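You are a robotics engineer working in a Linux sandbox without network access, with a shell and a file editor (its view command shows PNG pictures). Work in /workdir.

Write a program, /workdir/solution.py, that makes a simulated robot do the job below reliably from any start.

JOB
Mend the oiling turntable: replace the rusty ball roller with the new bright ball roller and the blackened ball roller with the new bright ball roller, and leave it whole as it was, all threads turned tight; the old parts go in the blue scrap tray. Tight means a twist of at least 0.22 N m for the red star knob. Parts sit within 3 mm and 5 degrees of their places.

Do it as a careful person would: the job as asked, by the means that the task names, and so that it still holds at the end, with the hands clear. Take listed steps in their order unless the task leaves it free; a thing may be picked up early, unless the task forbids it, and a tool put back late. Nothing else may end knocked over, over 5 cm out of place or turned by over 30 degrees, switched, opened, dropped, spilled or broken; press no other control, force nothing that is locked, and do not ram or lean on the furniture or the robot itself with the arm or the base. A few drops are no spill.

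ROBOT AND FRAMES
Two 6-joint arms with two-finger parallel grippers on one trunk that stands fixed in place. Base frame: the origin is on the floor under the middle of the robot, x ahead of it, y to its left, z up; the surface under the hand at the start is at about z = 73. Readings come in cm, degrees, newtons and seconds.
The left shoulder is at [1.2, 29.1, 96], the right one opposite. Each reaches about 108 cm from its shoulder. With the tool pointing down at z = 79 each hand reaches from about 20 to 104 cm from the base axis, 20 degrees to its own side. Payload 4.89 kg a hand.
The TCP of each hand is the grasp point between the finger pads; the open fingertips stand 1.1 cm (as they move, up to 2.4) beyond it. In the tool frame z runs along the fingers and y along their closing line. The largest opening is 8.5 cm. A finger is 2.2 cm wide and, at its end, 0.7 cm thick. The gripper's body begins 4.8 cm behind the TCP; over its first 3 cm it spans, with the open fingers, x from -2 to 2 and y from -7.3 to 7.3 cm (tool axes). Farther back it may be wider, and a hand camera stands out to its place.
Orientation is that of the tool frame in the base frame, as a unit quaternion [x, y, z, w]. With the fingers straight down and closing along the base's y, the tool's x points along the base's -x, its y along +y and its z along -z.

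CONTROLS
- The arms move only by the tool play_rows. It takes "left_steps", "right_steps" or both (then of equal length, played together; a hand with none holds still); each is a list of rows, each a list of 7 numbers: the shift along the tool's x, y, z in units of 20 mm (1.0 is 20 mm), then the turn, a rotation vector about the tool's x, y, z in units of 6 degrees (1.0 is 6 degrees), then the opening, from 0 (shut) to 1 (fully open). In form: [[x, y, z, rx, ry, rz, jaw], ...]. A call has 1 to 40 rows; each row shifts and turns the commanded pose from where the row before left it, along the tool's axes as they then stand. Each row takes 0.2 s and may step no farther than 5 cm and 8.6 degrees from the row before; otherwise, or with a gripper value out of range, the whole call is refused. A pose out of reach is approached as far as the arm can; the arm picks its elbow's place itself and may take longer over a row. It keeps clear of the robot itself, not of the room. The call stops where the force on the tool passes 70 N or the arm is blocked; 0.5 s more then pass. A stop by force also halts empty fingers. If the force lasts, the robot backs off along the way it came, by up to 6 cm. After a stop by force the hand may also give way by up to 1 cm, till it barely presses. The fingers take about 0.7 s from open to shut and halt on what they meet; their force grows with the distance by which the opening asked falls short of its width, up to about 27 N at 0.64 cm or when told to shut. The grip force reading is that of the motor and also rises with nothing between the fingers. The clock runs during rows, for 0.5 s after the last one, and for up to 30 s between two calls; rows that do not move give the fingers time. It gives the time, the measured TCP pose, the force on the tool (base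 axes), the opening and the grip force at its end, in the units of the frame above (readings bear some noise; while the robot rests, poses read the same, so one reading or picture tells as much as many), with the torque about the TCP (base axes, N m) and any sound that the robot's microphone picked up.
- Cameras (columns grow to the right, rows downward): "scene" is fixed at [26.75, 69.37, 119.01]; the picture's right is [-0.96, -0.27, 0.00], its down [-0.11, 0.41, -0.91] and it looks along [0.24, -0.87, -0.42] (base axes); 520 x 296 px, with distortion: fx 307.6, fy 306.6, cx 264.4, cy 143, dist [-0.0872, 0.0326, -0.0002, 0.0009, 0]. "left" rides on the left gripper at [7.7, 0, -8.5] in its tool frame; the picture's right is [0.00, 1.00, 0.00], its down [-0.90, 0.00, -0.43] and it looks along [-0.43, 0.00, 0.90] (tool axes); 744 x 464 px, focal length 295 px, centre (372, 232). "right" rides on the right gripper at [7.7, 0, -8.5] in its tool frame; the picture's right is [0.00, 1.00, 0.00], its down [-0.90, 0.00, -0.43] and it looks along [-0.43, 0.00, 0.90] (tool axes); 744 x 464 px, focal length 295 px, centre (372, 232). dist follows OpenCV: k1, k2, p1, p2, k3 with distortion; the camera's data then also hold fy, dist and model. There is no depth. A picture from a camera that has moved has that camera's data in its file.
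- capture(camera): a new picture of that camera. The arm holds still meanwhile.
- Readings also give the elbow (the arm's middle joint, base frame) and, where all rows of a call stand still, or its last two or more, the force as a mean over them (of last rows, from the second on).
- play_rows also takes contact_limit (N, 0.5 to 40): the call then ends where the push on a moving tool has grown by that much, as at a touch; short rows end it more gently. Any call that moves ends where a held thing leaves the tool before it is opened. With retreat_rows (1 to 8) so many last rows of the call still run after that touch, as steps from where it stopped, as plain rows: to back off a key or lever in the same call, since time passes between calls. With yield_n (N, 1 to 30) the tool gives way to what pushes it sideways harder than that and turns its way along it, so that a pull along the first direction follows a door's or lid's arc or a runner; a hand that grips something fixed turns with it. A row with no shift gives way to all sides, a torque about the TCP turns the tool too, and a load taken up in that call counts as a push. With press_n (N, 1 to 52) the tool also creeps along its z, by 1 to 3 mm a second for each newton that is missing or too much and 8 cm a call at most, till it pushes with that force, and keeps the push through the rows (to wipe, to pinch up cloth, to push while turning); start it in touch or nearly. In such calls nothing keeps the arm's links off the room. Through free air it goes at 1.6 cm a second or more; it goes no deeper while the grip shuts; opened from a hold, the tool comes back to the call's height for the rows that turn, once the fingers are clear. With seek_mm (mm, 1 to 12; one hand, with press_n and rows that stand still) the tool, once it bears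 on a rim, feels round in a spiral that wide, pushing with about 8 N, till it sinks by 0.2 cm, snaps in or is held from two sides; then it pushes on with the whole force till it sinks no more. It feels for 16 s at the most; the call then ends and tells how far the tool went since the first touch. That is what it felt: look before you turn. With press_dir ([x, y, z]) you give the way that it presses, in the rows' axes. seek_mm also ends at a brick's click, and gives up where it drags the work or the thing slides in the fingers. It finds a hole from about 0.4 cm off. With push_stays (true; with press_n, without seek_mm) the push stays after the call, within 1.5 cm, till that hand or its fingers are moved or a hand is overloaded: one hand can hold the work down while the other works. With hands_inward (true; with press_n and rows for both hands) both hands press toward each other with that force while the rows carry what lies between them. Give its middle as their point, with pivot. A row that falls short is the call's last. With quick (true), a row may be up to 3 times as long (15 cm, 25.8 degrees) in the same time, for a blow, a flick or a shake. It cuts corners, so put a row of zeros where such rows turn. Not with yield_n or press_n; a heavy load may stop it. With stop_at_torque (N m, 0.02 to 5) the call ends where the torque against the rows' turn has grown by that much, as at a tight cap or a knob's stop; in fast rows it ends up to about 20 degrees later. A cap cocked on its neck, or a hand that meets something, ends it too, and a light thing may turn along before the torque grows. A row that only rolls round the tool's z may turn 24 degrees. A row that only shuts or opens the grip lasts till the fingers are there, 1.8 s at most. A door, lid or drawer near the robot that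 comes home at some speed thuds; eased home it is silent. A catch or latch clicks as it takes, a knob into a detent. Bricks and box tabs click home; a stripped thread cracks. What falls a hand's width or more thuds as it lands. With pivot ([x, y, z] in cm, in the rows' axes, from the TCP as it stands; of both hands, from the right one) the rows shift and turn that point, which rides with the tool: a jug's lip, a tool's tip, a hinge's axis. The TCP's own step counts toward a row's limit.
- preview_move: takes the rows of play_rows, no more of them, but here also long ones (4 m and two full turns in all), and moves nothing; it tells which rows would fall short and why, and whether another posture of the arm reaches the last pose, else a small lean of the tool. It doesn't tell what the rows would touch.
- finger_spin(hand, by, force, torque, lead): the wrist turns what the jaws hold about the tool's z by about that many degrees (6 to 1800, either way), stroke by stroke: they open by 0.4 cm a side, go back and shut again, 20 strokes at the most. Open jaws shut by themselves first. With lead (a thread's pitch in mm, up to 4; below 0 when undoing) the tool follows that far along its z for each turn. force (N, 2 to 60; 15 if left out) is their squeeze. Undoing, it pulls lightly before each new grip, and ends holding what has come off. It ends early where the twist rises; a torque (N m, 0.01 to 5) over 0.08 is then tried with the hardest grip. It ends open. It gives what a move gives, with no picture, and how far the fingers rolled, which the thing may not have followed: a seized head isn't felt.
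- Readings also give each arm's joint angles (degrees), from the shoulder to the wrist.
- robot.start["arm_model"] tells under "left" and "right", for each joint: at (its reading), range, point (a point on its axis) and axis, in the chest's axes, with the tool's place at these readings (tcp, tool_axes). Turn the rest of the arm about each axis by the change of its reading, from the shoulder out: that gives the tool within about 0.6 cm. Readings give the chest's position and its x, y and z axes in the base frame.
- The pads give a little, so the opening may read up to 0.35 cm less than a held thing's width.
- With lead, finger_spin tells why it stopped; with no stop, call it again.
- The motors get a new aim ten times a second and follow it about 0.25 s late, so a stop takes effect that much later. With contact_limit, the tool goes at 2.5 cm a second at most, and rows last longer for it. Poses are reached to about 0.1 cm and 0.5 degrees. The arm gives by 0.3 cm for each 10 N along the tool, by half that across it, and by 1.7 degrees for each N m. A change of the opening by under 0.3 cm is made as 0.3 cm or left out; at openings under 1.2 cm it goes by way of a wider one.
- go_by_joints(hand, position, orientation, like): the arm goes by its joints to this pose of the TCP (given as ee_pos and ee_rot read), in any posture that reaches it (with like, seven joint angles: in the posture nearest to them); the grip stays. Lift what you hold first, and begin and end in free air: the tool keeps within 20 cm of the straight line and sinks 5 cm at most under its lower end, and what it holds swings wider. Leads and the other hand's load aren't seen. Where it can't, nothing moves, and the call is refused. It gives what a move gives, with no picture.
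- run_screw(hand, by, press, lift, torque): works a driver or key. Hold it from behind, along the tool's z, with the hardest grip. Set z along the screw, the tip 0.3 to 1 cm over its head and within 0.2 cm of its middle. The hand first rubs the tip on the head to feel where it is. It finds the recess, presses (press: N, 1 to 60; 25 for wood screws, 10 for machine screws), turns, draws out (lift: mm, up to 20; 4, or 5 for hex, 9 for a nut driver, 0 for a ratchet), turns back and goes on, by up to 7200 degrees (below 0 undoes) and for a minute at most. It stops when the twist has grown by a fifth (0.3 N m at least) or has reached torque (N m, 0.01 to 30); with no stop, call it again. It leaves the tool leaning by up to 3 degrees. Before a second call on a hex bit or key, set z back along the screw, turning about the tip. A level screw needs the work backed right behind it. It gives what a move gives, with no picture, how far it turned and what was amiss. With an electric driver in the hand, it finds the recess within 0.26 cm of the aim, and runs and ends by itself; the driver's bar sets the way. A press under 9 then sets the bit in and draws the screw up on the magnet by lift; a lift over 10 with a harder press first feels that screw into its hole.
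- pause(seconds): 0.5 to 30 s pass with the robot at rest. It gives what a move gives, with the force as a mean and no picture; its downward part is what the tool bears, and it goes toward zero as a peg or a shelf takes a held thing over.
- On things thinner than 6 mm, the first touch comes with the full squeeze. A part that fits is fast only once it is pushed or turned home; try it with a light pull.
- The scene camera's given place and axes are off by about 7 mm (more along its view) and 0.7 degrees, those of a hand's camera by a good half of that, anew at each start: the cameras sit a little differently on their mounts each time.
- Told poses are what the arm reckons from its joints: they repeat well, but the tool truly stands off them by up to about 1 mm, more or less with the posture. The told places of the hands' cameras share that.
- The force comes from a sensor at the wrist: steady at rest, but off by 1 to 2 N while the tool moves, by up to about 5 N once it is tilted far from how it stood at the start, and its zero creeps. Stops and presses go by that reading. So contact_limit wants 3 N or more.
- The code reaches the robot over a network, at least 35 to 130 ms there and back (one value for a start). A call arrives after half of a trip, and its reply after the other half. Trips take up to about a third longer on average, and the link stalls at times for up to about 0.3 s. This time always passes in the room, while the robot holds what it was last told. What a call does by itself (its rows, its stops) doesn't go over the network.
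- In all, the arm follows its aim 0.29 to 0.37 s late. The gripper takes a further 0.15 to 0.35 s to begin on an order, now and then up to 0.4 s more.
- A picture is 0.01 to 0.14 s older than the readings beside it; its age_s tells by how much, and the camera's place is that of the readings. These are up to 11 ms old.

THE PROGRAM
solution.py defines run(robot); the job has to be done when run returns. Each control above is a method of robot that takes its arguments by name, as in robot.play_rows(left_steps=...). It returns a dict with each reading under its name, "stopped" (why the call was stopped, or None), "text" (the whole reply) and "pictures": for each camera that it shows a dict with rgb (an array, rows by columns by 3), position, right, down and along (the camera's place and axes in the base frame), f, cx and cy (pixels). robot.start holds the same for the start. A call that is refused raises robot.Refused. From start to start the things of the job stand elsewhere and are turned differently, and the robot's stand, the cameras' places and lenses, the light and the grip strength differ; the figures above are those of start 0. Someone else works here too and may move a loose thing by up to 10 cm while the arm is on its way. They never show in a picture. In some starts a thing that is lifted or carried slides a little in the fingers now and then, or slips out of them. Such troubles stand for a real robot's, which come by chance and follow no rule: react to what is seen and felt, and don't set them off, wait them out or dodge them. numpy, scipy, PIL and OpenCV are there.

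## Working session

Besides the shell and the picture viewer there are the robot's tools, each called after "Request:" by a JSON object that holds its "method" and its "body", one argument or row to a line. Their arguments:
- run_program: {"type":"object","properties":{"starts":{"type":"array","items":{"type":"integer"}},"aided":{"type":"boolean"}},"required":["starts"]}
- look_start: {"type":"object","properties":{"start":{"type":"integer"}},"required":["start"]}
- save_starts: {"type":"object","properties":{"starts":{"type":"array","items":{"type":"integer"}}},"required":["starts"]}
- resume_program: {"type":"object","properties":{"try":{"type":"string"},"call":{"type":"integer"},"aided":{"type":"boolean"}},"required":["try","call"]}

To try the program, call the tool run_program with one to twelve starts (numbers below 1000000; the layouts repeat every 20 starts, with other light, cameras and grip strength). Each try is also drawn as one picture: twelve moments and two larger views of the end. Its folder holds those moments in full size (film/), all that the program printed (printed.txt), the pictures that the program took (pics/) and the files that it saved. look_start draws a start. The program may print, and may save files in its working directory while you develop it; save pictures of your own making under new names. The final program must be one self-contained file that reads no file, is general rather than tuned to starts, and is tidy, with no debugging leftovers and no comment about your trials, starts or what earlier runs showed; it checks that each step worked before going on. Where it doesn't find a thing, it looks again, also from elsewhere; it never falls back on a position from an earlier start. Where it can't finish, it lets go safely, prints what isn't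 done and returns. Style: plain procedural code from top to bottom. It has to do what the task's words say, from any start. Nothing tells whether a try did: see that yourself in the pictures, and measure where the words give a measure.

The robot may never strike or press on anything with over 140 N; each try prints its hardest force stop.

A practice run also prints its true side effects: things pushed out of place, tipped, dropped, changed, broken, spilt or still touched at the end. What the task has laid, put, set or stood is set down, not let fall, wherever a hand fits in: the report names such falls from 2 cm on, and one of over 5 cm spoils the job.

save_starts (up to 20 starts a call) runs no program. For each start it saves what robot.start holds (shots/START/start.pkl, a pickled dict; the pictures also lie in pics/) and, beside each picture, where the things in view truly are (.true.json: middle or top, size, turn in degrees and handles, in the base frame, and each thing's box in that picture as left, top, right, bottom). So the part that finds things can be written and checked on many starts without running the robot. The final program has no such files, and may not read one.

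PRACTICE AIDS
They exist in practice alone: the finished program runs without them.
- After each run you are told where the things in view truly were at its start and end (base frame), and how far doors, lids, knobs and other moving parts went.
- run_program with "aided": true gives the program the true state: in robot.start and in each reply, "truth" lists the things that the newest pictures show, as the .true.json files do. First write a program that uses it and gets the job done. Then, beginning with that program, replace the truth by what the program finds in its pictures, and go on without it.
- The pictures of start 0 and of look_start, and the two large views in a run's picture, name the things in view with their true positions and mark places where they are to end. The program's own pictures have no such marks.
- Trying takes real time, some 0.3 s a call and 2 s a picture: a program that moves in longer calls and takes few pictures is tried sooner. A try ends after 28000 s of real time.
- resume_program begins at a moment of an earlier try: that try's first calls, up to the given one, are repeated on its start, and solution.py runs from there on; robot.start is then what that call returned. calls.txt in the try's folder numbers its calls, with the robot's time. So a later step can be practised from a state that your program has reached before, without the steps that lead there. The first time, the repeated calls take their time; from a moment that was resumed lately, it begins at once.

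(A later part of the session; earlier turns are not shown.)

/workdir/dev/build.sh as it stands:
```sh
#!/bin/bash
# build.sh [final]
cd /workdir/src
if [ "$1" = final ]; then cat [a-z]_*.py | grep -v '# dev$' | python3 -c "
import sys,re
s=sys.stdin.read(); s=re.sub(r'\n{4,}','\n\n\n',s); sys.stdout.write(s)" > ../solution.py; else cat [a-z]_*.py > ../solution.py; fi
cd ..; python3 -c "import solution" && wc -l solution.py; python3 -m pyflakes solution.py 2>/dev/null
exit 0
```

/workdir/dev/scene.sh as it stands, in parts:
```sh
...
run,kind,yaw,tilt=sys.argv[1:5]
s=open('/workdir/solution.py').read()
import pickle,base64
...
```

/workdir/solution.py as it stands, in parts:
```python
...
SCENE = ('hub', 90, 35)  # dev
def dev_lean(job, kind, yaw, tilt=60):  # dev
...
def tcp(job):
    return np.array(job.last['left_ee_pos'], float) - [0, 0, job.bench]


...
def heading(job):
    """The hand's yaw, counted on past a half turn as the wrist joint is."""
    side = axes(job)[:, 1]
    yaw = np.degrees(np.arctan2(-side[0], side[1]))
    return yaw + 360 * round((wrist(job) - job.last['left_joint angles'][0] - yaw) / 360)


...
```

Request:
{"method": "resume_program", "body": {
  "try": "036_start236",
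  "call": 340,
  "aided": true
}}

```text
start 236: the program ran to its end; ended at 716 s after 131 calls; force stops 0; side effects: none; picture: runs/046_start236/film.png
truly, at the start (base frame, cm): turntable base middle [50.1, -17.2, 77.6], turned -91.0 degrees; bright ball roller middle [27.2, -20.1, 74.4], turned 32.0 degrees; bright ball roller middle [47.9, -23.6, 75.9], turned -91.0 degrees; bright ball roller middle [26.6, -28.2, 74.4], turned 116.0 degrees; turntable disc middle [50.1, -17.2, 80.8], turned -91.0 degrees; brass bush middle [50.1, -17.2, 78.3], turned -91.0 degrees; wide washer middle [50.1, -17.2, 81.1], turned -91.0 degrees; red star knob middle [50.1, -17.2, 82.4], turned -91.0 degrees; turn scrap top [39.7, 7.4, 73.4], turned 1.0 degrees; wax brush middle [33.5, -39.5, 78.3], turned -90.0 degrees; yellow duster middle [52.0, -46.4, 75.8], its own corners [[49.4, -43.5, 73.9], [52.6, -54.3, 73.7], [51.2, -43.4, 78.1], [53.3, -37.4, 76.5]], 18% lying open; red stain bottle middle [33.5, -46.7, 77.0], turned -90.0 degrees; cork block middle [33.5, -53.9, 76.5], turned -90.0 degrees; black stain bottle middle [26.0, -43.1, 77.0], turned -90.0 degrees; spare roller holder middle [34.1, -28.9, 73.9], turned -95.0 degrees; finishing box middle [51.0, -55.5, 75.0], turned -90.0 degrees
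truly, at the end (base frame, cm): turntable base middle [50.1, -17.2, 77.6], turned -91.0 degrees; bright ball roller middle [47.9, -23.6, 75.9], turned -91.0 degrees; turntable disc middle [50.1, -17.2, 80.8], turned -92.0 degrees; brass bush middle [50.1, -17.1, 78.3], turned -92.0 degrees; wide washer middle [50.1, -17.2, 81.1], turned 149.0 degrees; red star knob middle [55.3, 0.7, 74.0], turned -65.0 degrees; rusty ball roller middle [41.9, 7.5, 74.8], turned -91.0 degrees; blackened ball roller middle [37.5, 7.5, 74.8], turned -101.0 degrees; turn scrap top [39.7, 7.4, 73.4], turned 1.0 degrees; turntable leaflet middle [75.7, -4.5, 86.3], turned -94.0 degrees; pale drawer middle [28.5, -5.0, 77.4], turned -83.0 degrees; blue scrap tray middle [39.7, 7.4, 74.5], turned 1.0 degrees; spare roller holder middle [34.1, -28.9, 73.9], turned -95.0 degrees; wax brush middle [33.5, -39.5, 78.3], turned -90.0 degrees; yellow duster middle [52.0, -46.4, 75.8], its own corners [[49.4, -43.5, 73.9], [52.6, -54.3, 73.7], [51.2, -43.4, 78.1], [53.3, -37.4, 76.5]], 18% lying open
Trying again: the washer met something on its way down.
The turntable is mended; the knob took a twist of at least 0.00 N m.
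```

```bash
cd /workdir && sed -n '/LEAN/,$p' runs/046_*/log.txt | grep "MISHAP\|FOUND\|closed\|set down\|GAVE\|pose\|attitude\|STOP" | cut -c1-150 | head -30; bash dev/scene.sh 036_start231 hub 90 35 washer
```

```text
 561.9 #374    pose 0.05 [ 55.44 -25.25   1.53] [ 0.63 -0.78  0.04]
 634.4 #421    pose 0.29 [ 53.56 -22.25   7.12] [-0.23  0.82  0.52]
 634.4 #421 FOUND washer [ 53.56 -22.25   6.92] [-0.23  0.82  0.52] T [53.5, -22.2, 80.1] y44.0 t59
 634.4 #422 attitude washer [ 53.56 -22.25   7.12] -74.24 0.0 room 0.9
 643.5 #426 closed washer p [ 53.35 -21.82   8.87] F [-0.5, 0.3, -0.1] Tz -0.01 gap 3.33 gf 43.0 J7 -30.6 
 643.5 #427 attitude washer [ 34.4 -15.6   0. ] -10.0 -20.0 room 3.0
 659.5 #434 set down washer [0. 0. 0.] 1.74 p [ 34.55 -15.74   5.25] F [0.0, 1.5, 0.5] Tz 0.12 gap 3.33 gf 43.0 J7 36.0 stopped in row 3 (left hand): 
 660.5 #435 MISHAP the washer met something on its way down p [ 34.55 -15.72   5.85] F [0.3, 1.3, -1.3] Tz 0.09 gap 3.33 gf 42.6 J7 35.1 
 664.9 #438 attitude washer [42.  -3.6  0. ] -20.0 -20.0 room 2.0
 672.0 #441 set down washer [0. 0. 0.] -0.56 p [42.2  -3.77  2.95] F [-0.2, 1.4, -1.3] Tz 0.1 gap 3.27 gf 42.3 J7 15.2 stopped in row 10 (left hand): 
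 678.9 #447 FOUND washer [42.24 -3.83 -0.11]  T [42.2, -3.8, 73.2] y120.0 t0
 678.9 #448 attitude washer [42.24 -3.83  2.09] -30.0 0.0 room 2.0
 693.5 #455 closed washer p [42.27 -3.82  2.4 ] F [0.3, 0.3, -0.4] Tz 0.01 gap 3.33 gf 43.0 J7 8.4 
 698.7 #459 attitude washer [ 50.18 -17.17   7.89] 0.0 0.0 room 1.9
 714.5 #470 FOUND washer [ 50.11 -17.17   7.9 ]  T [50.1, -17.2, 81.1] y149.0 t0
ok
```

Request:
{"method": "resume_program", "body": {
  "try": "036_start231",
  "call": 349,
  "aided": true
}}

```text
start 231: the program crashed; ended at 496 s after 15 calls; force stops 0; side effects: none; picture: runs/047_start231/film.png
truly, at the start (base frame, cm): turntable base middle [53.7, -7.4, 77.6], turned -86.0 degrees; bright ball roller middle [43.7, -25.9, 75.0], turned -92.0 degrees; bright ball roller middle [36.7, -31.5, 74.4], turned -116.0 degrees; turntable disc middle [53.7, -7.4, 80.8], turned -86.0 degrees; brass bush middle [53.7, -7.4, 78.3], turned -86.0 degrees; wide washer middle [53.7, -7.4, 81.1], turned -86.0 degrees; red star knob middle [53.7, -7.4, 82.4], turned -86.0 degrees; turn scrap top [40.9, 16.6, 73.4], turned -92.0 degrees; wax brush middle [43.5, -39.5, 78.3], turned -90.0 degrees; yellow duster middle [62.0, -46.3, 75.8], its own corners [[59.4, -43.5, 73.9], [62.6, -54.3, 73.7], [61.2, -43.4, 78.1], [63.3, -37.4, 76.5]], 18% lying open; spare roller holder middle [43.5, -28.7, 73.9], turned -92.0 degrees; red stain bottle middle [43.5, -46.7, 77.0], turned -90.0 degrees; blue scrap tray middle [40.9, 16.6, 74.5], turned -92.0 degrees; black stain bottle middle [36.0, -43.1, 77.0], turned -90.0 degrees; cork block middle [43.5, -53.9, 76.5], turned -90.0 degrees; pale drawer middle [38.5, -5.0, 77.4], turned -83.0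 degrees
truly, at the end (base frame, cm): turntable base middle [53.7, -7.4, 77.6], turned -86.0 degrees; turntable disc middle [53.6, -7.4, 80.8], turned -85.0 degrees; brass bush middle [53.6, -7.4, 78.3], turned -86.0 degrees; wide washer middle [37.9, -15.4, 73.2], turned -44.0 degrees; red star knob middle [56.0, -24.8, 74.0], turned -71.0 degrees; rusty ball roller middle [40.9, 18.8, 74.8], turned -6.0 degrees; blackened ball roller middle [40.9, 14.3, 74.8], turned -176.0 degrees; turn scrap top [41.0, 16.6, 73.4], turned -92.0 degrees; pale drawer middle [38.5, -5.0, 77.4], turned -83.0 degrees; spare roller holder middle [43.5, -28.7, 73.9], turned -92.0 degrees; wax brush middle [43.5, -39.5, 78.3], turned -90.0 degrees; black stain bottle middle [36.0, -43.1, 77.0], turned -90.0 degrees; red stain bottle middle [43.5, -46.7, 77.0], turned -90.0 degrees; blue scrap tray middle [41.0, 16.6, 74.5], turned -92.0 degrees; brown wax stick middle [36.0, -50.3, 76.8], turned -90.0 degrees; cork block middle [43.5, -53.9, 76.5], turned -90.0 degrees
Traceback (most recent call last):
  File "solution.py", line 1585, in run
    if SCENE: dev_lean(job, *SCENE)  # dev
              ~~~~~~~~^^^^^^^^^^^^^
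  File "solution.py", line 112, in dev_lean
    carry(job, spot); rise(job, 17); turn_to(job, yaw, -tilt); go(job, np.r_[hand_for(job, spot)[:2], tcp(job)[2]], 2.0)  # dev
    ~~~~~^^^^^^^^^^^
  File "solution.py", line 645, in carry
    rise(job, height)
    ~~~~^^^^^^^^^^^^^
  File "solution.py", line 249, in rise
    go(job, goal, 1.5)
    ~~^^^^^^^^^^^^^^^^
  File "solution.py", line 206, in go
    if (sinking or not move(job, goal, step)) and not move(job, goal, 0.5, contact_limit=5):
                       ~~~~^^^^^^^^^^^^^^^^^
  File "solution.py", line 200, in move
    return not play(job, rows, **options) and np.linalg.norm(tcp(job) - goal) < 0.6
               ~~~~^^^^^^^^^^^^^^^^^^^^^^
  File "solution.py", line 180, in play
    raise Mishap(f'the {job.fallen} left the fingers')
<run_path>.Mishap: the washer left the fingers
```

```bash
cd /workdir && sed -n '/LEAN/,$p' runs/047_*/log.txt | grep "MISHAP\|FOUND\|closed\|set down\|GAVE\|pose\|attitude\|STOP\|fit\|HOLD" | cut -c1-150 | head -40
```

```text
(no output)
```

Request:
{"method": "resume_program", "body": {
  "try": "036_start231",
  "call": 349,
  "aided": true
}}

```text
start 231: the program ran to its end; ended at 709 s after 177 calls; force stops 0; side effects: none; picture: runs/048_start231/film.png
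truly, at the start (base frame, cm): turntable base middle [53.7, -7.4, 77.6], turned -86.0 degrees; bright ball roller middle [43.7, -25.9, 75.0], turned -92.0 degrees; bright ball roller middle [36.7, -31.5, 74.4], turned -116.0 degrees; turntable disc middle [53.7, -7.4, 80.8], turned -86.0 degrees; brass bush middle [53.7, -7.4, 78.3], turned -86.0 degrees; wide washer middle [53.7, -7.4, 81.1], turned -86.0 degrees; red star knob middle [53.7, -7.4, 82.4], turned -86.0 degrees; turn scrap top [40.9, 16.6, 73.4], turned -92.0 degrees; wax brush middle [43.5, -39.5, 78.3], turned -90.0 degrees; yellow duster middle [62.0, -46.3, 75.8], its own corners [[59.4, -43.5, 73.9], [62.6, -54.3, 73.7], [61.2, -43.4, 78.1], [63.3, -37.4, 76.5]], 18% lying open; spare roller holder middle [43.5, -28.7, 73.9], turned -92.0 degrees; red stain bottle middle [43.5, -46.7, 77.0], turned -90.0 degrees; blue scrap tray middle [40.9, 16.6, 74.5], turned -92.0 degrees; black stain bottle middle [36.0, -43.1, 77.0], turned -90.0 degrees; cork block middle [43.5, -53.9, 76.5], turned -90.0 degrees; pale drawer middle [38.5, -5.0, 77.4], turned -83.0 degrees
truly, at the end (base frame, cm): turntable base middle [53.7, -7.3, 77.6], turned -86.0 degrees; turntable disc middle [53.8, -7.2, 80.8], turned -86.0 degrees; wide washer middle [53.8, -7.3, 81.1], turned -1.0 degrees; red star knob middle [56.0, -24.8, 74.0], turned -71.0 degrees; rusty ball roller middle [40.9, 18.8, 74.8], turned -6.0 degrees; blackened ball roller middle [40.9, 14.3, 74.8], turned -176.0 degrees; turn scrap top [41.0, 16.6, 73.4], turned -92.0 degrees; pale drawer middle [38.5, -5.0, 77.4], turned -83.0 degrees; blue scrap tray middle [41.0, 16.6, 74.5], turned -92.0 degrees; turntable leaflet middle [85.2, -9.5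, 86.3], turned -97.0 degrees; spare roller holder middle [43.5, -28.7, 73.9], turned -92.0 degrees; wax brush middle [43.5, -39.5, 78.3], turned -90.0 degrees
Trying again: the washer does not go onto its seat.
The turntable is mended; the knob took a twist of at least 0.00 N m.
```

```bash
cd /workdir && sed -n '/LEAN/,$p' runs/048_*/log.txt | grep "MISHAP\|FOUND\|closed\|set down\|GAVE\|pose\|attitude\|STOP\|fit\|HOLD" | cut -c1-150 | head -40; bash dev/scene.sh 036_start231 hub 90 35 all; python3 - <<'EOF'
s=open('/workdir/solution.py').read()
s=s.replace("    if SCENE: dev_lean(job, *SCENE)  # dev\n","    job.places['washer'] = np.r_[tcp(job)[:2], 0]; job.places['knob'] = np.array([54.3, -24.8, 0]); job.fallen = 'washer'; job.opening = 0; job.yaw = heading(job)\n")
open('/workdir/solution.py','w').write(s)
EOF
```

```text
 525.8 #383    pose 0.0 [56.66 -6.58  1.  ] [0. 0. 1.]
 548.5 #402 FOUND washer [53.9  -3.7   6.14]  T [53.9, -3.7, 79.4] y2.0 t28
 548.5 #403 attitude washer [53.9  -3.7   8.34] 80.0 0.0 room 1.05
 562.4 #411 closed washer p [53.88 -3.45  8.17] F [-0.4, 1.2, 0.2] Tz 0.01 gap 3.32 gf 40.3 J7 112.0 
 562.4 #412 HOLD washer fixed [-0.04 -0.   -0.  ] offset [-0.04 -0.01  2.47] T [0.29 0.03 1.94] t27 
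 565.7 #415 attitude washer [53.66 -7.41  7.9 ] 0.0 0.0 room 2.0
 569.3 #419 HOLD washer fixed [-0.01  0.   -0.  ] offset [-0.05 -0.    2.47] T [0.23 0.   1.88] t27 
 574.9 #422 fit washer nudge [0. 0. 0.] high 1.04 p [53.73 -7.32 11.41] F [0.1, 0.8, 0.4] Tz 0.02 gap 3.25 gf 41.1 J7 34.8 stopped in row 8 (left hand
 578.7 #425 fit washer nudge [-0.12  0.    0.  ] high 1.09 p [53.65 -7.27 11.46] F [-0.4, 0.7, 0.9] Tz 0.0 gap 3.25 gf 40.5 J7 34.7 stopped in row 7 (
 585.2 #431 fit washer nudge [-0.06 -0.1   0.  ] high 1.06 p [53.7  -7.3  11.43] F [0.3, 0.6, 0.6] Tz 0.02 gap 3.25 gf 41.0 J7 34.7 stopped in row 8 (
 589.1 #434 fit washer nudge [ 0.06 -0.1   0.  ] high 1.02 p [53.81 -7.33 11.39] F [0.2, 0.3, 0.4] Tz 0.01 gap 3.25 gf 40.4 J7 34.2 stopped in row 8 (
 593.0 #437 fit washer nudge [ 0.12 -0.    0.  ] high 0.98 p [53.85 -7.27 11.35] F [0.3, 0.6, 0.4] Tz -0.01 gap 3.25 gf 40.9 J7 34.6 stopped in row 8 
 596.9 #440 fit washer nudge [0.06 0.1  0.  ] high 0.96 p [53.86 -7.12 11.33] F [-0.1, 0.8, 0.5] Tz 0.0 gap 3.25 gf 40.7 J7 34.5 stopped in row 8 (lef
 605.3 #448 fit washer nudge [-0.06  0.1   0.  ] high 1.04 p [53.69 -7.12 11.41] F [0.1, 0.6, 0.6] Tz 0.0 gap 3.25 gf 41.2 J7 34.6 stopped in row 8 (l
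 608.8 #451 fit washer nudge [-0.24  0.    0.  ] high 1.15 p [53.52 -7.3  11.52] F [-0.1, 0.6, 0.6] Tz 0.01 gap 3.25 gf 40.8 J7 34.8 stopped in row 6 
 612.7 #454 fit washer nudge [ 0.07 -0.23  0.  ] high 1.0 p [53.78 -7.46 11.37] F [0.4, 1.1, 0.5] Tz -0.01 gap 3.25 gf 41.2 J7 34.3 stopped in row 7 (
 621.1 #462 fit washer nudge [0.19 0.14 0.  ] high 0.93 p [53.92 -7.14 11.3 ] F [0.1, 0.7, 0.6] Tz 0.02 gap 3.25 gf 40.7 J7 34.5 stopped in row 8 (lef
 624.9 #465 fit washer nudge [-0.19  0.14  0.  ] high 1.15 p [53.49 -7.14 11.52] F [0.1, 0.9, 0.4] Tz 0.01 gap 3.25 gf 41.1 J7 34.7 stopped in row 7 (
 628.6 #468 fit washer nudge [-0.07 -0.23  0.  ] high 1.08 p [53.71 -7.47 11.45] F [0.4, 0.7, 0.7] Tz 0.01 gap 3.25 gf 40.3 J7 34.8 stopped in row 7 (
 632.7 #471 fit washer nudge [ 0.24 -0.    0.  ] high 0.94 p [53.97 -7.29 11.31] F [0.4, 0.9, 0.6] Tz 0.01 gap 3.25 gf 40.9 J7 34.6 stopped in row 8 (
 636.5 #474 fit washer nudge [-0.07  0.23  0.  ] high 1.05 p [53.67 -6.98 11.42] F [0.2, 1.1, 0.5] Tz 0.0 gap 3.25 gf 40.8 J7 34.5 stopped in row 7 (l
 641.2 #478 fit washer nudge [-0.19 -0.14  0.  ] high 1.1 p [53.59 -7.4  11.47] F [0.0, 0.8, 0.2] Tz 0.0 gap 3.25 gf 41.2 J7 34.9 stopped in row 7 (le
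 645.1 #481 fit washer nudge [ 0.19 -0.14  0.  ] high 0.95 p [53.94 -7.39 11.32] F [0.1, 0.5, 0.9] Tz 0.01 gap 3.25 gf 40.7 J7 34.7 stopped in row 8 (
 649.1 #484 fit washer nudge [0.07 0.23 0.  ] high 0.97 p [53.85 -7.02 11.34] F [0.1, 0.8, 1.0] Tz -0.01 gap 3.25 gf 40.5 J7 34.5 stopped in row 8 (le
 650.0 #485 MISHAP the washer does not go onto its seat p [53.76 -6.94 11.83] F [-0.2, 0.9, -1.2] Tz 0.0 gap 3.25 gf 40.8 J7 34.5 
 653.9 #488 attitude washer [67.6  0.4  0. ] 40.0 0.0 room 2.0
 663.4 #492 set down washer [0. 0. 0.] -0.13 p [67.53  0.37  2.34] F [-0.1, 0.9, 0.4] Tz -0.01 gap 3.25 gf 40.7 J7 63.8 stopped in row 10 (left hand):
 670.3 #499 FOUND washer [67.05 -0.05 -0.08]  T [67.1, 0.0, 73.2] y-31.0 t0
 670.3 #500 attitude washer [67.05 -0.05  2.12] 40.0 0.0 room 2.0
 685.5 #508 closed washer p [67.04 -0.02  2.42] F [-0.5, 0.9, -0.4] Tz 0.0 gap 3.25 gf 40.7 J7 63.7 
 685.5 #509 HOLD washer fixed [-0.01  0.04 -0.  ] offset [-0.01  0.04  2.43] T [-0.06 -0.04  2.41] t0 
 690.8 #512 attitude washer [53.77 -7.25  7.9 ] 70.0 0.0 room 1.97
 693.5 #515 HOLD washer fixed [-0.01 -0.01  0.  ] offset [-0.01  0.03  2.43] T [ 0.02 -0.07  2.41] t0 
 700.4 #518 fit washer nudge [0. 0. 0.] high 0.03 p [53.77 -7.3  10.37] F [-1.3, 1.1, 1.2] Tz 0.0 gap 3.25 gf 40.3 J7 104.9 stopped in row 14 (left ha
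 707.6 #525 FOUND washer [53.72 -7.28  7.91]  T [53.8, -7.3, 81.1] y-1.0 t0
ok
```

Request:
{"method": "resume_program", "body": {
  "try": "035_start231",
  "call": 363,
  "aided": true
}}

```text
start 231: the program ran to its end; ended at 913 s after 233 calls; force stops 0; side effects: none; picture: runs/049_start231/film.png
truly, at the start (base frame, cm): turntable base middle [53.7, -7.4, 77.6], turned -86.0 degrees; bright ball roller middle [43.7, -25.9, 75.0], turned -92.0 degrees; bright ball roller middle [36.7, -31.5, 74.4], turned -116.0 degrees; turntable disc middle [53.7, -7.4, 80.8], turned -86.0 degrees; brass bush middle [53.7, -7.4, 78.3], turned -86.0 degrees; wide washer middle [53.7, -7.4, 81.1], turned -86.0 degrees; red star knob middle [53.7, -7.4, 82.4], turned -86.0 degrees; turn scrap top [40.9, 16.6, 73.4], turned -92.0 degrees; wax brush middle [43.5, -39.5, 78.3], turned -90.0 degrees; yellow duster middle [62.0, -46.3, 75.8], its own corners [[59.4, -43.5, 73.9], [62.6, -54.3, 73.7], [61.2, -43.4, 78.1], [63.3, -37.4, 76.5]], 18% lying open; spare roller holder middle [43.5, -28.7, 73.9], turned -92.0 degrees; red stain bottle middle [43.5, -46.7, 77.0], turned -90.0 degrees; blue scrap tray middle [40.9, 16.6, 74.5], turned -92.0 degrees; black stain bottle middle [36.0, -43.1, 77.0], turned -90.0 degrees; cork block middle [43.5, -53.9, 76.5], turned -90.0 degrees; pale drawer middle [38.5, -5.0, 77.4], turned -83.0 degrees
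truly, at the end (base frame, cm): turntable base middle [53.7, -7.4, 77.6], turned -86.0 degrees; turntable disc middle [53.5, -7.3, 80.8], turned -86.0 degrees; wide washer middle [53.6, -7.3, 81.1], turned -12.0 degrees; red star knob middle [53.7, -7.4, 82.4], turned 36.0 degrees; rusty ball roller middle [40.9, 18.7, 74.8], turned -6.0 degrees; blackened ball roller middle [41.0, 14.4, 74.8], turned 5.0 degrees; turn scrap top [41.0, 16.6, 73.4], turned -92.0 degrees; pale drawer middle [38.5, -5.0, 77.4], turned -83.0 degrees; blue scrap tray middle [41.0, 16.6, 74.5], turned -92.0 degrees; turntable leaflet middle [85.2, -9.5, 86.3], turned -97.0 degrees; spare roller holder middle [43.5, -28.7, 73.9], turned -92.0 degrees; wax brush middle [43.5, -39.5, 78.3], turned -90.0 degrees
The turntable is mended; the knob took a twist of at least 0.30 N m.
```

```bash
cd /workdir && cat runs/049_*/log.txt | sed '/screw the knob/,$d' | grep "MISHAP\|FOUND\|closed\|set down\|GAVE\|pose\|attitude\|STOP\|rough" | cut -c1-150 | head -40
```

```text
 511.3 #361    pose 0.0 [49.27 -9.64  1.  ] [0. 0. 1.]
 554.3 #397    rough [(0.16, [45.2, -9.6, 7.1]), (0.09, [44.3, -5.1, 4.4]), (0.07, [44.3, -5.4, 7.0]), (0.08, [44.4, -10.0, 1.5])]
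 579.9 #407    pose 0.09 [44.93 -9.    7.3 ] [-0.26 -0.94  0.21]
 579.9 #407    rough [(0.03, [25.8, 16.7, 2.4]), (0.13, [45.5, -9.5, 7.2]), (0.11, [16.9, -12.0, 2.0]), (0.11, [18.8, 16.1, 2.2])]
 619.1 #417    pose 0.1 [44.84 -9.05  7.07] [-0.2   0.97  0.12]
 643.6 #438    rough [(0.16, [45.2, -9.6, 7.1]), (0.09, [44.3, -5.1, 4.4]), (0.07, [44.3, -5.4, 7.0]), (0.08, [44.4, -10.0, 1.5])]
 665.8 #447    pose 0.15 [45.2  -9.65  7.3 ] [ 0.24 -0.89  0.38]
 665.8 #447 FOUND washer [45.2  -9.65  7.1 ] [ 0.24 -0.89  0.38] T [45.3, -9.5, 80.1] y48.0 t104
 665.8 #448 attitude washer [45.2  -9.65  7.3 ] 105.21 0.0 room 0.0
 676.8 #453 closed washer p [ 45.41 -10.19   9.12] F [2.0, 0.2, 0.0] Tz -0.04 gap 3.4 gf 40.2 J7 146.3 
 676.8 #454 attitude washer [ 34.4 -18.8   0. ] 10.0 -20.0 room 3.0
 691.2 #460 set down washer [0. 0. 0.] -0.16 p [ 34.49 -18.85   3.46] F [-0.4, 0.1, 0.4] Tz 0.0 gap 3.4 gf 41.3 J7 55.4 stopped in row 9 (left hand): 
 697.5 #466 FOUND washer [ 34.95 -18.78  -0.07]  T [35.0, -18.8, 73.2] y-11.0 t180
 697.5 #467 attitude washer [ 34.95 -18.78   2.13] 0.0 0.0 room 2.0
 711.1 #474 closed washer p [ 34.96 -18.78   2.39] F [-0.4, 0.9, -0.3] Tz 0.0 gap 3.35 gf 40.8 J7 53.2 
 717.0 #478 attitude washer [53.66 -7.41  7.9 ] 0.0 0.0 room 1.99
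 731.4 #490 FOUND washer [53.61 -7.36  7.94]  T [53.7, -7.4, 81.1] y-11.0 t180
```

```bash
cd /workdir && ls runs | tail -4 && sed -n '/^def look_closely/,/^def follow_turntable/p' src/e_find.py && sed -n '/^def rise/,/^def set_opening/p' src/b_motion.py && grep -n "^RESUME\|^SCENE\|^DROPS" src/a_head.py
```

```text
046_start236
047_start231
048_start231
049_start231
def look_closely(job, name, near, yaw):
    """A part's exact place, if it is within 2 cm of a point. Notes the axis of a roller or washer that is tilted."""
    part, is_roller = PARTS[name], 'roller' in name
    views = views_of(job, near, 20 if name == 'disc' else 16, yaw)
    xs, ys = (v + np.arange(-2, 2, 0.2 if name == 'disc' else 0.08) for v in near[:2])
    feet = max(near[2], 0) + np.array([-0.6, -0.3, 0, 0.3, 0.6])
    foot = spot_part(job, views, name, xs, ys, feet[feet > -0.2], 0.66 if is_roller else 0.3)
    job.poles.pop(name, None)
    if foot is None and (is_roller or name == 'washer'):
        middle = spot_tumbled(job, views, name, near, 0, 0.1) if is_roller else np.r_[near[:2], max(near[2], 1.0)]
        if middle is None:
            return None
        views += views_of(job, middle, 16, yaw - 90 if yaw > -45 else yaw + 90)
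        for span in (1.4, 0.6):
            score, middle, pole = best_pose(job, views, name, middle, span, span, directions(1000))
        log(job, '   pose', float(score), middle, pole)  # dev
        if score < (0.19 if is_roller else 0.14):
            return None
        foot = middle - part.middle * UP
        if pole[2] < np.cos(np.radians(12)):
            job.poles[name] = pole
            return foot
    if foot is not None and name == 'disc':
        job.cone_angle = cone_angle(job, views, foot)
    return None if foot is None else fit_rings(job, views, part.rings, foot, 1.0)


def guesses(job, name):
    """Where a part may be, and from which side to look: where it was last, round about, anywhere on the bench."""
    last, nearby = job.places[name], []
    yield last, 0
    for yaw in (0, 80, -90):
        views = views_of(job, last, 26 if name == 'disc' else 22, yaw)
        xs, ys = (v + np.arange(-14, 14, 0.2 if name == 'disc' else 0.12) for v in last[:2])
        yield spot_part(job, views, name, xs, ys, np.arange(0, 9.1, 0.5)), yaw
        if 'roller' in name:
            yield spot_tumbled(job, views, name, last, 14, 0.13), yaw
        nearby += views
    for shift, yaw in ((0, 0), (4, 80)):
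        views = survey(job, shift)
        yield spot_anywhere(job, views, name), 0
        if name == 'washer':
            yield spot_tumbled(job, nearby, name, last, 14, 0.08), yaw
        if 'roller' in name or name == 'washer':
            yield spot_tumbled(job, views, name, np.array([45, -5]), 40, 0.08), 0


def follow_turntable(job, name, foot):
def rise(job, height=CLEAR):
    """Go straight up. An empty hand that falls short at the end of the arm's reach is drawn in as well."""
    goal = np.r_[tcp(job)[:2], height]
    if tcp(job)[2] >= height - 0.3:
        return
    if job.held:
        go(job, goal, 1.5)
    elif not move(job, goal, 3.0):
        inward = 0.06 if tcp(job)[2] > 12 else 0.0
        go(job, goal + inward * np.r_[ARM_FOOT - goal[:2], 0], 3.0)


def set_opening(job, opening):
96:RESUME = None  # dev
97:SCENE = None  # dev
115:DROPS = {}  # dev
```

```bash
cd /workdir && cat src/e_find.py
```

```text
# ---------------------------------------------------------------- finding things

def survey(job, shift=0.0):
    """Pictures of the whole bench."""
    rise(job, 26)
    set_opening(job, FULL_GAP)
    views = []
    for x, y, z, yaw, pitch in SURVEY:
        turn_to(job, yaw, pitch)
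        move(job, np.array([x + shift, y + 2 * shift, z]) - hand_axes(yaw, pitch) @ CAMERA)
        views.append(look(job))
    return views


def views_of(job, place, height=16.0, yaw=0.0):
    """Two pictures of a place from above, a hand's width apart."""
    rise(job)
    turn_to(job, yaw)
    job.opening = FULL_GAP
    ahead, left = hand_axes(yaw)[:2, :2].T * [[-1], [1]]
    spots = [place[:2] + 2.5 * ahead + aside * left for aside in (6, -3)]
    views = []
    for spot in sorted(spots, key=lambda spot: np.linalg.norm(spot - tcp(job)[:2])):
        move(job, np.r_[spot, height])
        views.append(look(job))
    return views


def pockets(job):
    return circle(np.radians(job.pocket_angle + 72 * np.arange(5)), np.r_[job.stud[:2], SEAT['roller']], POCKET_CIRCLE)


def spot_part(job, views, name, xs, ys, feet, enough=0.3):
    """The place in an area that shows an upright part's rings and colour best, if any does so well enough."""
    part, cell = PARTS[name], xs[1] - xs[0]
    inner, outer, face_height = part.face
    pad = int(outer / cell)
    radii = np.hypot(*np.mgrid[-pad:pad + 1, -pad:pad + 1]) * cell
    band = ((radii > inner) & (radii < outer)).astype(np.float32)
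    allowed = np.ones((len(xs), len(ys)), bool)
    for place in others(job, name):
        allowed &= np.linalg.norm(plane(xs, ys, 0)[..., :2] - place[:2], axis=2) > 2.0
    best, best_score = None, 0.0
    for foot in feet:
        face = plane(xs, ys, foot + face_height)
        total = count = 0
        for view in views:
            seen = in_sight(job, view, face)
            coloured = cv2.filter2D(np.float32(shows(job, view, face, part.colour)), -1, band / band.sum())
            total = total + seen * np.minimum(coloured / 0.6, 1) ** 2 * rings_map(job, view, xs, ys, part.rings, foot)
            count = count + seen
        score = allowed * total / np.maximum(count, min(2, len(views)))
        i, j = np.unravel_index(score.argmax(), score.shape)
        if score[i, j] > best_score:
            best, best_score = np.array([xs[i], ys[j], foot]), score[i, j]
    log(job, '   spot', name, best, 'score', float(best_score))  # dev
    return best if best_score > enough else None


def others(job, name):
    """The places of everything that could be taken for this part."""
    if name in ('knob', 'disc'):
        return []
    taken = [foot for other, foot in job.places.items() if other != name and (other == 'washer' or 'roller' in other)]
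    return taken + list(pockets(job)[job.sound]) + job.empty_spots


def spot_anywhere(job, views, name):
    cell = 0.3 if name == 'disc' else 0.15
    return spot_part(job, views, name, np.arange(16, 70, cell), np.arange(-52, 42, cell), (0, 0.6))


def look_closely(job, name, near, yaw):
    """A part's exact place, if it is within 2 cm of a point. Notes the axis of a roller or washer that is tilted."""
    part, is_roller = PARTS[name], 'roller' in name
    views = views_of(job, near, 20 if name == 'disc' else 16, yaw)
    xs, ys = (v + np.arange(-2, 2, 0.2 if name == 'disc' else 0.08) for v in near[:2])
    feet = max(near[2], 0) + np.array([-0.6, -0.3, 0, 0.3, 0.6])
    foot = spot_part(job, views, name, xs, ys, feet[feet > -0.2], 0.66 if is_roller else 0.3)
    job.poles.pop(name, None)
    if foot is None and (is_roller or name == 'washer'):
        middle = spot_tumbled(job, views, name, near, 0, 0.1) if is_roller else np.r_[near[:2], max(near[2], 1.0)]
        if middle is None:
            return None
        views += views_of(job, middle, 16, yaw - 90 if yaw > -45 else yaw + 90)
        for span in (1.4, 0.6):
            score, middle, pole = best_pose(job, views, name, middle, span, span, directions(1000))
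        log(job, '   pose', float(score), middle, pole)  # dev
        if score < (0.19 if is_roller else 0.14):
            return None
        foot = middle - part.middle * UP
        if pole[2] < np.cos(np.radians(12)):
            job.poles[name] = pole
            return foot
    if foot is not None and name == 'disc':
        job.cone_angle = cone_angle(job, views, foot)
    return None if foot is None else fit_rings(job, views, part.rings, foot, 1.0)


def guesses(job, name):
    """Where a part may be, and from which side to look: where it was last, round about, anywhere on the bench."""
    last, nearby = job.places[name], []
    yield last, 0
    for yaw in (0, 80, -90):
        views = views_of(job, last, 26 if name == 'disc' else 22, yaw)
        xs, ys = (v + np.arange(-14, 14, 0.2 if name == 'disc' else 0.12) for v in last[:2])
        yield spot_part(job, views, name, xs, ys, np.arange(0, 9.1, 0.5)), yaw
        if 'roller' in name:
            yield spot_tumbled(job, views, name, last, 14, 0.13), yaw
        nearby += views
    for shift, yaw in ((0, 0), (4, 80)):
        views = survey(job, shift)
        yield spot_anywhere(job, views, name), 0
        if name == 'washer':
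            yield spot_tumbled(job, nearby, name, last, 14, 0.08), yaw
        if 'roller' in name or name == 'washer':
            yield spot_tumbled(job, views, name, np.array([45, -5]), 40, 0.08), 0


def follow_turntable(job, name, foot):
    """A part that is found as high as its seat, but elsewhere, shows that the whole turntable has been moved."""
    shift = (foot - job.stud) * [1, 1, 0]
    if name in SEAT and name != job.fallen and abs(foot[2] - SEAT[name]) < 0.3 and np.linalg.norm(shift) > 0.6:
        job.places.update({other: place + shift for other, place in job.places.items()
                           if other in SEAT and other != name and place[2] > SEAT['bush']})
        job.stud = job.stud + shift


def find(job, name):
    job.ground = ground(job, name)
    for near, yaw in guesses(job, name):
        foot = None if near is None else look_closely(job, name, near, yaw)
        if foot is not None:
            job.places[name] = foot
            follow_turntable(job, name, foot)
            log(job, 'FOUND', name, foot, job.poles.get(name, ''), true(job, name))  # dev
            return foot
    if not job.empty_spots:
        raise Unfinished(f'the {name} is nowhere to be seen')
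    job.empty_spots = []
    return find(job, name)


def cone_angle(job, views, foot):
    """The direction of one of the disc's three cones."""
    angles = np.radians(np.arange(360))
    points = circle(angles, foot + 2 * UP, 7.5)[None]
    yellow = sum(shows(job, view, points, 'yellow')[0] for view in views)
    return np.degrees(np.angle(np.sum(yellow * np.exp(3j * angles)))) / 3


def spot_tray(job, views):
    """Of the patches that all pictures see blue at the height of the tray's rim, the one most like the tray."""
    xs, ys = np.arange(14, 72, 0.2), np.arange(-50, 50, 0.2)
    rim = plane(xs, ys, 3.0)
    seen = [in_sight(job, view, rim) for view in views]
    blue = sum(shows(job, view, rim, 'blue') & sight for view, sight in zip(views, seen))
    labels, _ = ndimage.label(ndimage.binary_fill_holes((blue > 0) & (blue > 0.75 * sum(seen))))
    patches = []
    for label in 1 + np.flatnonzero(np.bincount(labels.ravel())[1:] > 600):
        middle, sides, angle = cv2.minAreaRect(rim[labels == label][:, :2].astype(np.float32))
        log(job, 'tray', np.array(middle), np.array(sides), float(angle), true(job, 'blue scrap'))  # dev
        turn = Rotation.from_euler('z', angle + 90 * (sides[1] > sides[0]), degrees=True).as_matrix()
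        misfit = abs(np.sort(sides) - [10, 13]).max()
        patches.append(SimpleNamespace(middle=np.array(middle), axes=turn[:2, :2], misfit=misfit))
    return min(patches, key=lambda patch: patch.misfit, default=None)


def find_tray(job):
    """Look at the tray from above until it is seen whole."""
    for height, yaw in ((22, 0), (22, 0), (28, -90), (28, 80), (28, 0)):
        tray = spot_tray(job, views_of(job, job.tray.middle, height, yaw))
        job.tray = tray or spot_tray(job, survey(job)) or job.tray
        if tray and tray.misfit < 1.4:
            return
    raise Unfinished('the blue tray is nowhere to be seen')


def read_base(job):
    """Measure the bare base, and tell the colour of the roller in each pocket (None if there is none)."""
    views = views_of(job, job.stud, 19)
    try:
        job.stud = measure(job, views, BASE_RINGS, job.stud, 2)
    except Mishap:
        job.stud = best_rings(job, views_of(job, job.stud, 28), BASE_RINGS[:1], job.stud, 12, 0.25)[0]
        views = views_of(job, job.stud, 19)
        job.stud = measure(job, views, BASE_RINGS, job.stud, 2)
    xs, ys = (v + np.arange(-7.5, 7.5, 0.1) for v in job.stud[:2])
    filled, empty = (np.mean([rings_map(job, view, xs, ys, rings, SEAT['roller']) for view in views], 0)
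                     for rings in (ROLLER['rings'], POCKET_RINGS))
    turns = job.pocket_angle + np.arange(-36, 36, 0.25)
    angles = np.radians(turns[:, None] + 72 * np.arange(5))
    spots = (circle(angles, 7.5, POCKET_CIRCLE)[..., :2] / 0.1).transpose(2, 0, 1)
    filled, empty = (ndimage.map_coordinates(score, spots, order=1) for score in (filled, empty))
    best = (np.maximum(filled, 0.8 * empty)).sum(1).argmax()
    job.pocket_angle = turns[best]
    colours = []
    for pocket, score in zip(pockets(job), filled[best]):
        face = np.stack([circle(np.linspace(0, 6.2, 30), pocket + [0, 0, 2.35], radius) for radius in (0.9, 1.05, 1.2)])
        votes = {colour: sum(shows(job, view, face, colour).sum() for view in views)
                 for colour in ('steel', 'rust', 'soot')}
        colours.append(max(votes, key=votes.get) if score > 0.4 else None)
        log(job, '   pocket', pocket, 'score', float(score), {k: int(v) for k, v in votes.items()}, np.median(tints(sample(views[0].image, project(job, views[0], face))).reshape(-1, 3), 0) - job.grey)  # dev
    log(job, 'BASE', job.stud, float(job.pocket_angle), colours, true(job, 'base'))  # dev
    return colours


# ---------------------------------------------------------------- getting to know the scene

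def fit_mount(job, views):
    """Solve for the camera's mount and the stud's place from the knob's hole and the disc's rim."""
    marks = [(radius, SEAT[name] + height) for name in ('knob', 'disc') for radius, height in PARTS[name].rings[:1]]
    spreads = np.r_[0.4, 0.4, 0.4, 0.007, 0.007, 0.007, 1, 1, 0.02, 0.02]
    guess = np.r_[np.zeros(6), job.stud[:2], 0, 0]

    def model(numbers):
        camera = SimpleNamespace(mount=numbers[:6], bench=job.bench)
        middles = numbers[6:8], numbers[6:8] + numbers[8:]
        return camera, [(np.r_[middle, height], radius) for middle, (radius, height) in zip(middles, marks)]

    def middles_seen(numbers):
        camera, rings = model(numbers)
        return np.ravel([[project(camera, view, middle) for middle, _ in rings] for view in views])

    found = np.ravel([[project(job, view, best_rings(job, [view], [mark], job.stud, 2.2, cell)[0] + [0, 0, mark[1]])
                       for mark, cell in zip(marks, (0.05, 0.15))] for view in views])
    rough = least_squares(
        lambda trial: np.r_[4 * soften(middles_seen(trial) - found, 4), (trial - guess) / spreads], guess).x
    numbers, share = fit_edges(views, model, rough, spreads, (6, 3, 1.5))
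    job.mount, job.stud = numbers[:6], np.r_[numbers[6:8], 0]
    log(job, 'mount', numbers[:3], numbers[3:6] * 100, 'stud', job.stud, 'disc', numbers[8:], 'bench', float(job.bench), 'share', float(share), 'told', views[-1].on_hand, true(job, 'base'))  # dev
    return share > 0.55


def calibrate(job):
    """Find the camera's true place by looking at the turntable from all sides, and the bench's height by touch."""
    move(job, job.stud + [0, 0, 24])
    views = []
    for yaw, aside in ((90, 5), (0, -5), (-90, 5), (-170, -5)):
        turn_to(job, yaw)
        for place in sorted([job.stud + [0, 0, 15], job.stud + [-1, 0, 22] + aside * hand_axes(yaw)[:, 1]],
                            key=lambda place: np.linalg.norm(place - tcp(job))):
            go(job, place)
            views.append(look(job))
    if not fit_mount(job, views):
        return False
    go(job, job.stud + [0, 0, CLEAR])
    turn_to(job, 0)
    set_opening(job, 0)
    on_knob = job.stud + [0, 0, SEAT['knob'] + PARTS['knob'].top + fingertip(0) - 0.03]
    go(job, on_knob + [0, 0, 1.5])
    higher = lower(job, on_knob - [0, 0, 1.5], 3, 0.1) - 1.5
    if not job.last['stopped']:
        return False
    job.bench += higher
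    rise(job)
    if not fit_mount(job, views):
        return False
    job.places.update({name: job.stud + [0, 0, SEAT[name]] for name in ('knob', 'washer', 'disc')})
    job.cone_angle = job.first_cone_angle = cone_angle(job, views, job.places['disc'])
    return True


def get_bearings(job):
    park_right_hand(job)
    for shift in (0, 4, -4):
        views = survey(job, shift)
        job.grey = np.nanmedian([bare_bench(job, view)[1] for view in views], 0)
        job.stud, score = best_rings(job, views[:6], [(9.5, SEAT['disc'] + 1.14)], np.array([48, -5, 0]), 35, 0.4)
        log(job, 'turntable', job.stud, float(score), 'grey', job.grey)  # dev
        if score < 0.15 or not calibrate(job):
            continue
        job.tray = spot_tray(job, views)
        for name in ('first new roller', 'second new roller'):
            job.places.pop(name, None)
            foot = spot_anywhere(job, views, name)
            if foot is not None:
                job.places[name] = foot
        if job.tray and len(job.places) == 5:
            find_tray(job)
            map_bench(job, views)
            return
    raise Unfinished('the turntable, the tray and both new rollers were not all found')
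```

```bash
cd /workdir && wc -l src/*.py && cat dev/build.sh dev/scene.sh dev/edit.py
```

```text
  129 src/a_head.py
  154 src/b_motion.py
  168 src/c_vision.py
  199 src/d_map.py
  285 src/e_find.py
  129 src/e_roller.py
  218 src/f_handle.py
  283 src/g_steps.py
   34 src/z_run.py
 1599 total
#!/bin/bash
# build.sh [final]
cd /workdir/src
if [ "$1" = final ]; then cat [a-z]_*.py | grep -v '# dev$' | python3 -c "
import sys,re
s=sys.stdin.read(); s=re.sub(r'\n{4,}','\n\n\n',s); sys.stdout.write(s)" > ../solution.py; else cat [a-z]_*.py > ../solution.py; fi
cd ..; python3 -c "import solution" && wc -l solution.py; python3 -m pyflakes solution.py 2>/dev/null
exit 0
#!/bin/bash
# scene.sh run kind yaw tilt [shots]
cd /workdir; bash dev/build.sh >/dev/null
python3 - "$@" <<'PY'
import sys
run,kind,yaw,tilt=sys.argv[1:5]
s=open('/workdir/solution.py').read()
import pickle,base64
blob=base64.b64encode(open(f'/workdir/runs/{run}/job2.pkl','rb').read()).decode()
s=s.replace("RESUME = None","import base64,zlib\nRESUME = '%s'"%base64.b64encode(__import__('zlib').compress(open(f'/workdir/runs/{run}/job2.pkl','rb').read())).decode())
s=s.replace("pickle.load(open(RESUME, 'rb'))","pickle.loads(zlib.decompress(base64.b64decode(RESUME)))")
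s=s.replace("SCENE = None",f"SCENE = ('{kind}', {yaw}, {tilt})")
if len(sys.argv)>5 and sys.argv[5]=='shots':
    s=s.replace("    if SCENE: dev_lean(job, *SCENE)  # dev\n","""    dev_lean(job, *SCENE)
    last = job.places['washer']; sets = []
    for yaw in (0, 80, -90): sets.append(views_of(job, last, 22, yaw))
    for yaw in (-90, 0): sets.append(views_of(job, last - [3, -2, 0], 16, yaw)); log(job, 'TRUE', true(job, 'washer'))
    for vs in sets:
        for v in vs: v.image = v.image.astype(np.float16)
    pickle.dump(({k: v for k, v in vars(job).items() if k not in ('robot', 'last')}, sets), open('scene.pkl', 'wb'))
    return
""")
elif len(sys.argv)>5 and sys.argv[5]=='washer':
    s=s.replace("steps = steps[-job.left:]","steps = steps[-2:-1]")
open('/workdir/solution.py','w').write(s)
PY
python3 -c "import solution" && echo ok
def sub(p,a,b,new):
    p='/workdir/src/'+p; s=open(p).read(); i=s.index(a); j=s.index(b,i+1) if b else len(s); open(p,'w').write(s[:i]+new+s[j:])
def rep(p,a,b):
    p='/workdir/src/'+p; s=open(p).read(); assert s.count(a)==1,(a,s.count(a)); open(p,'w').write(s.replace(a,b))
```

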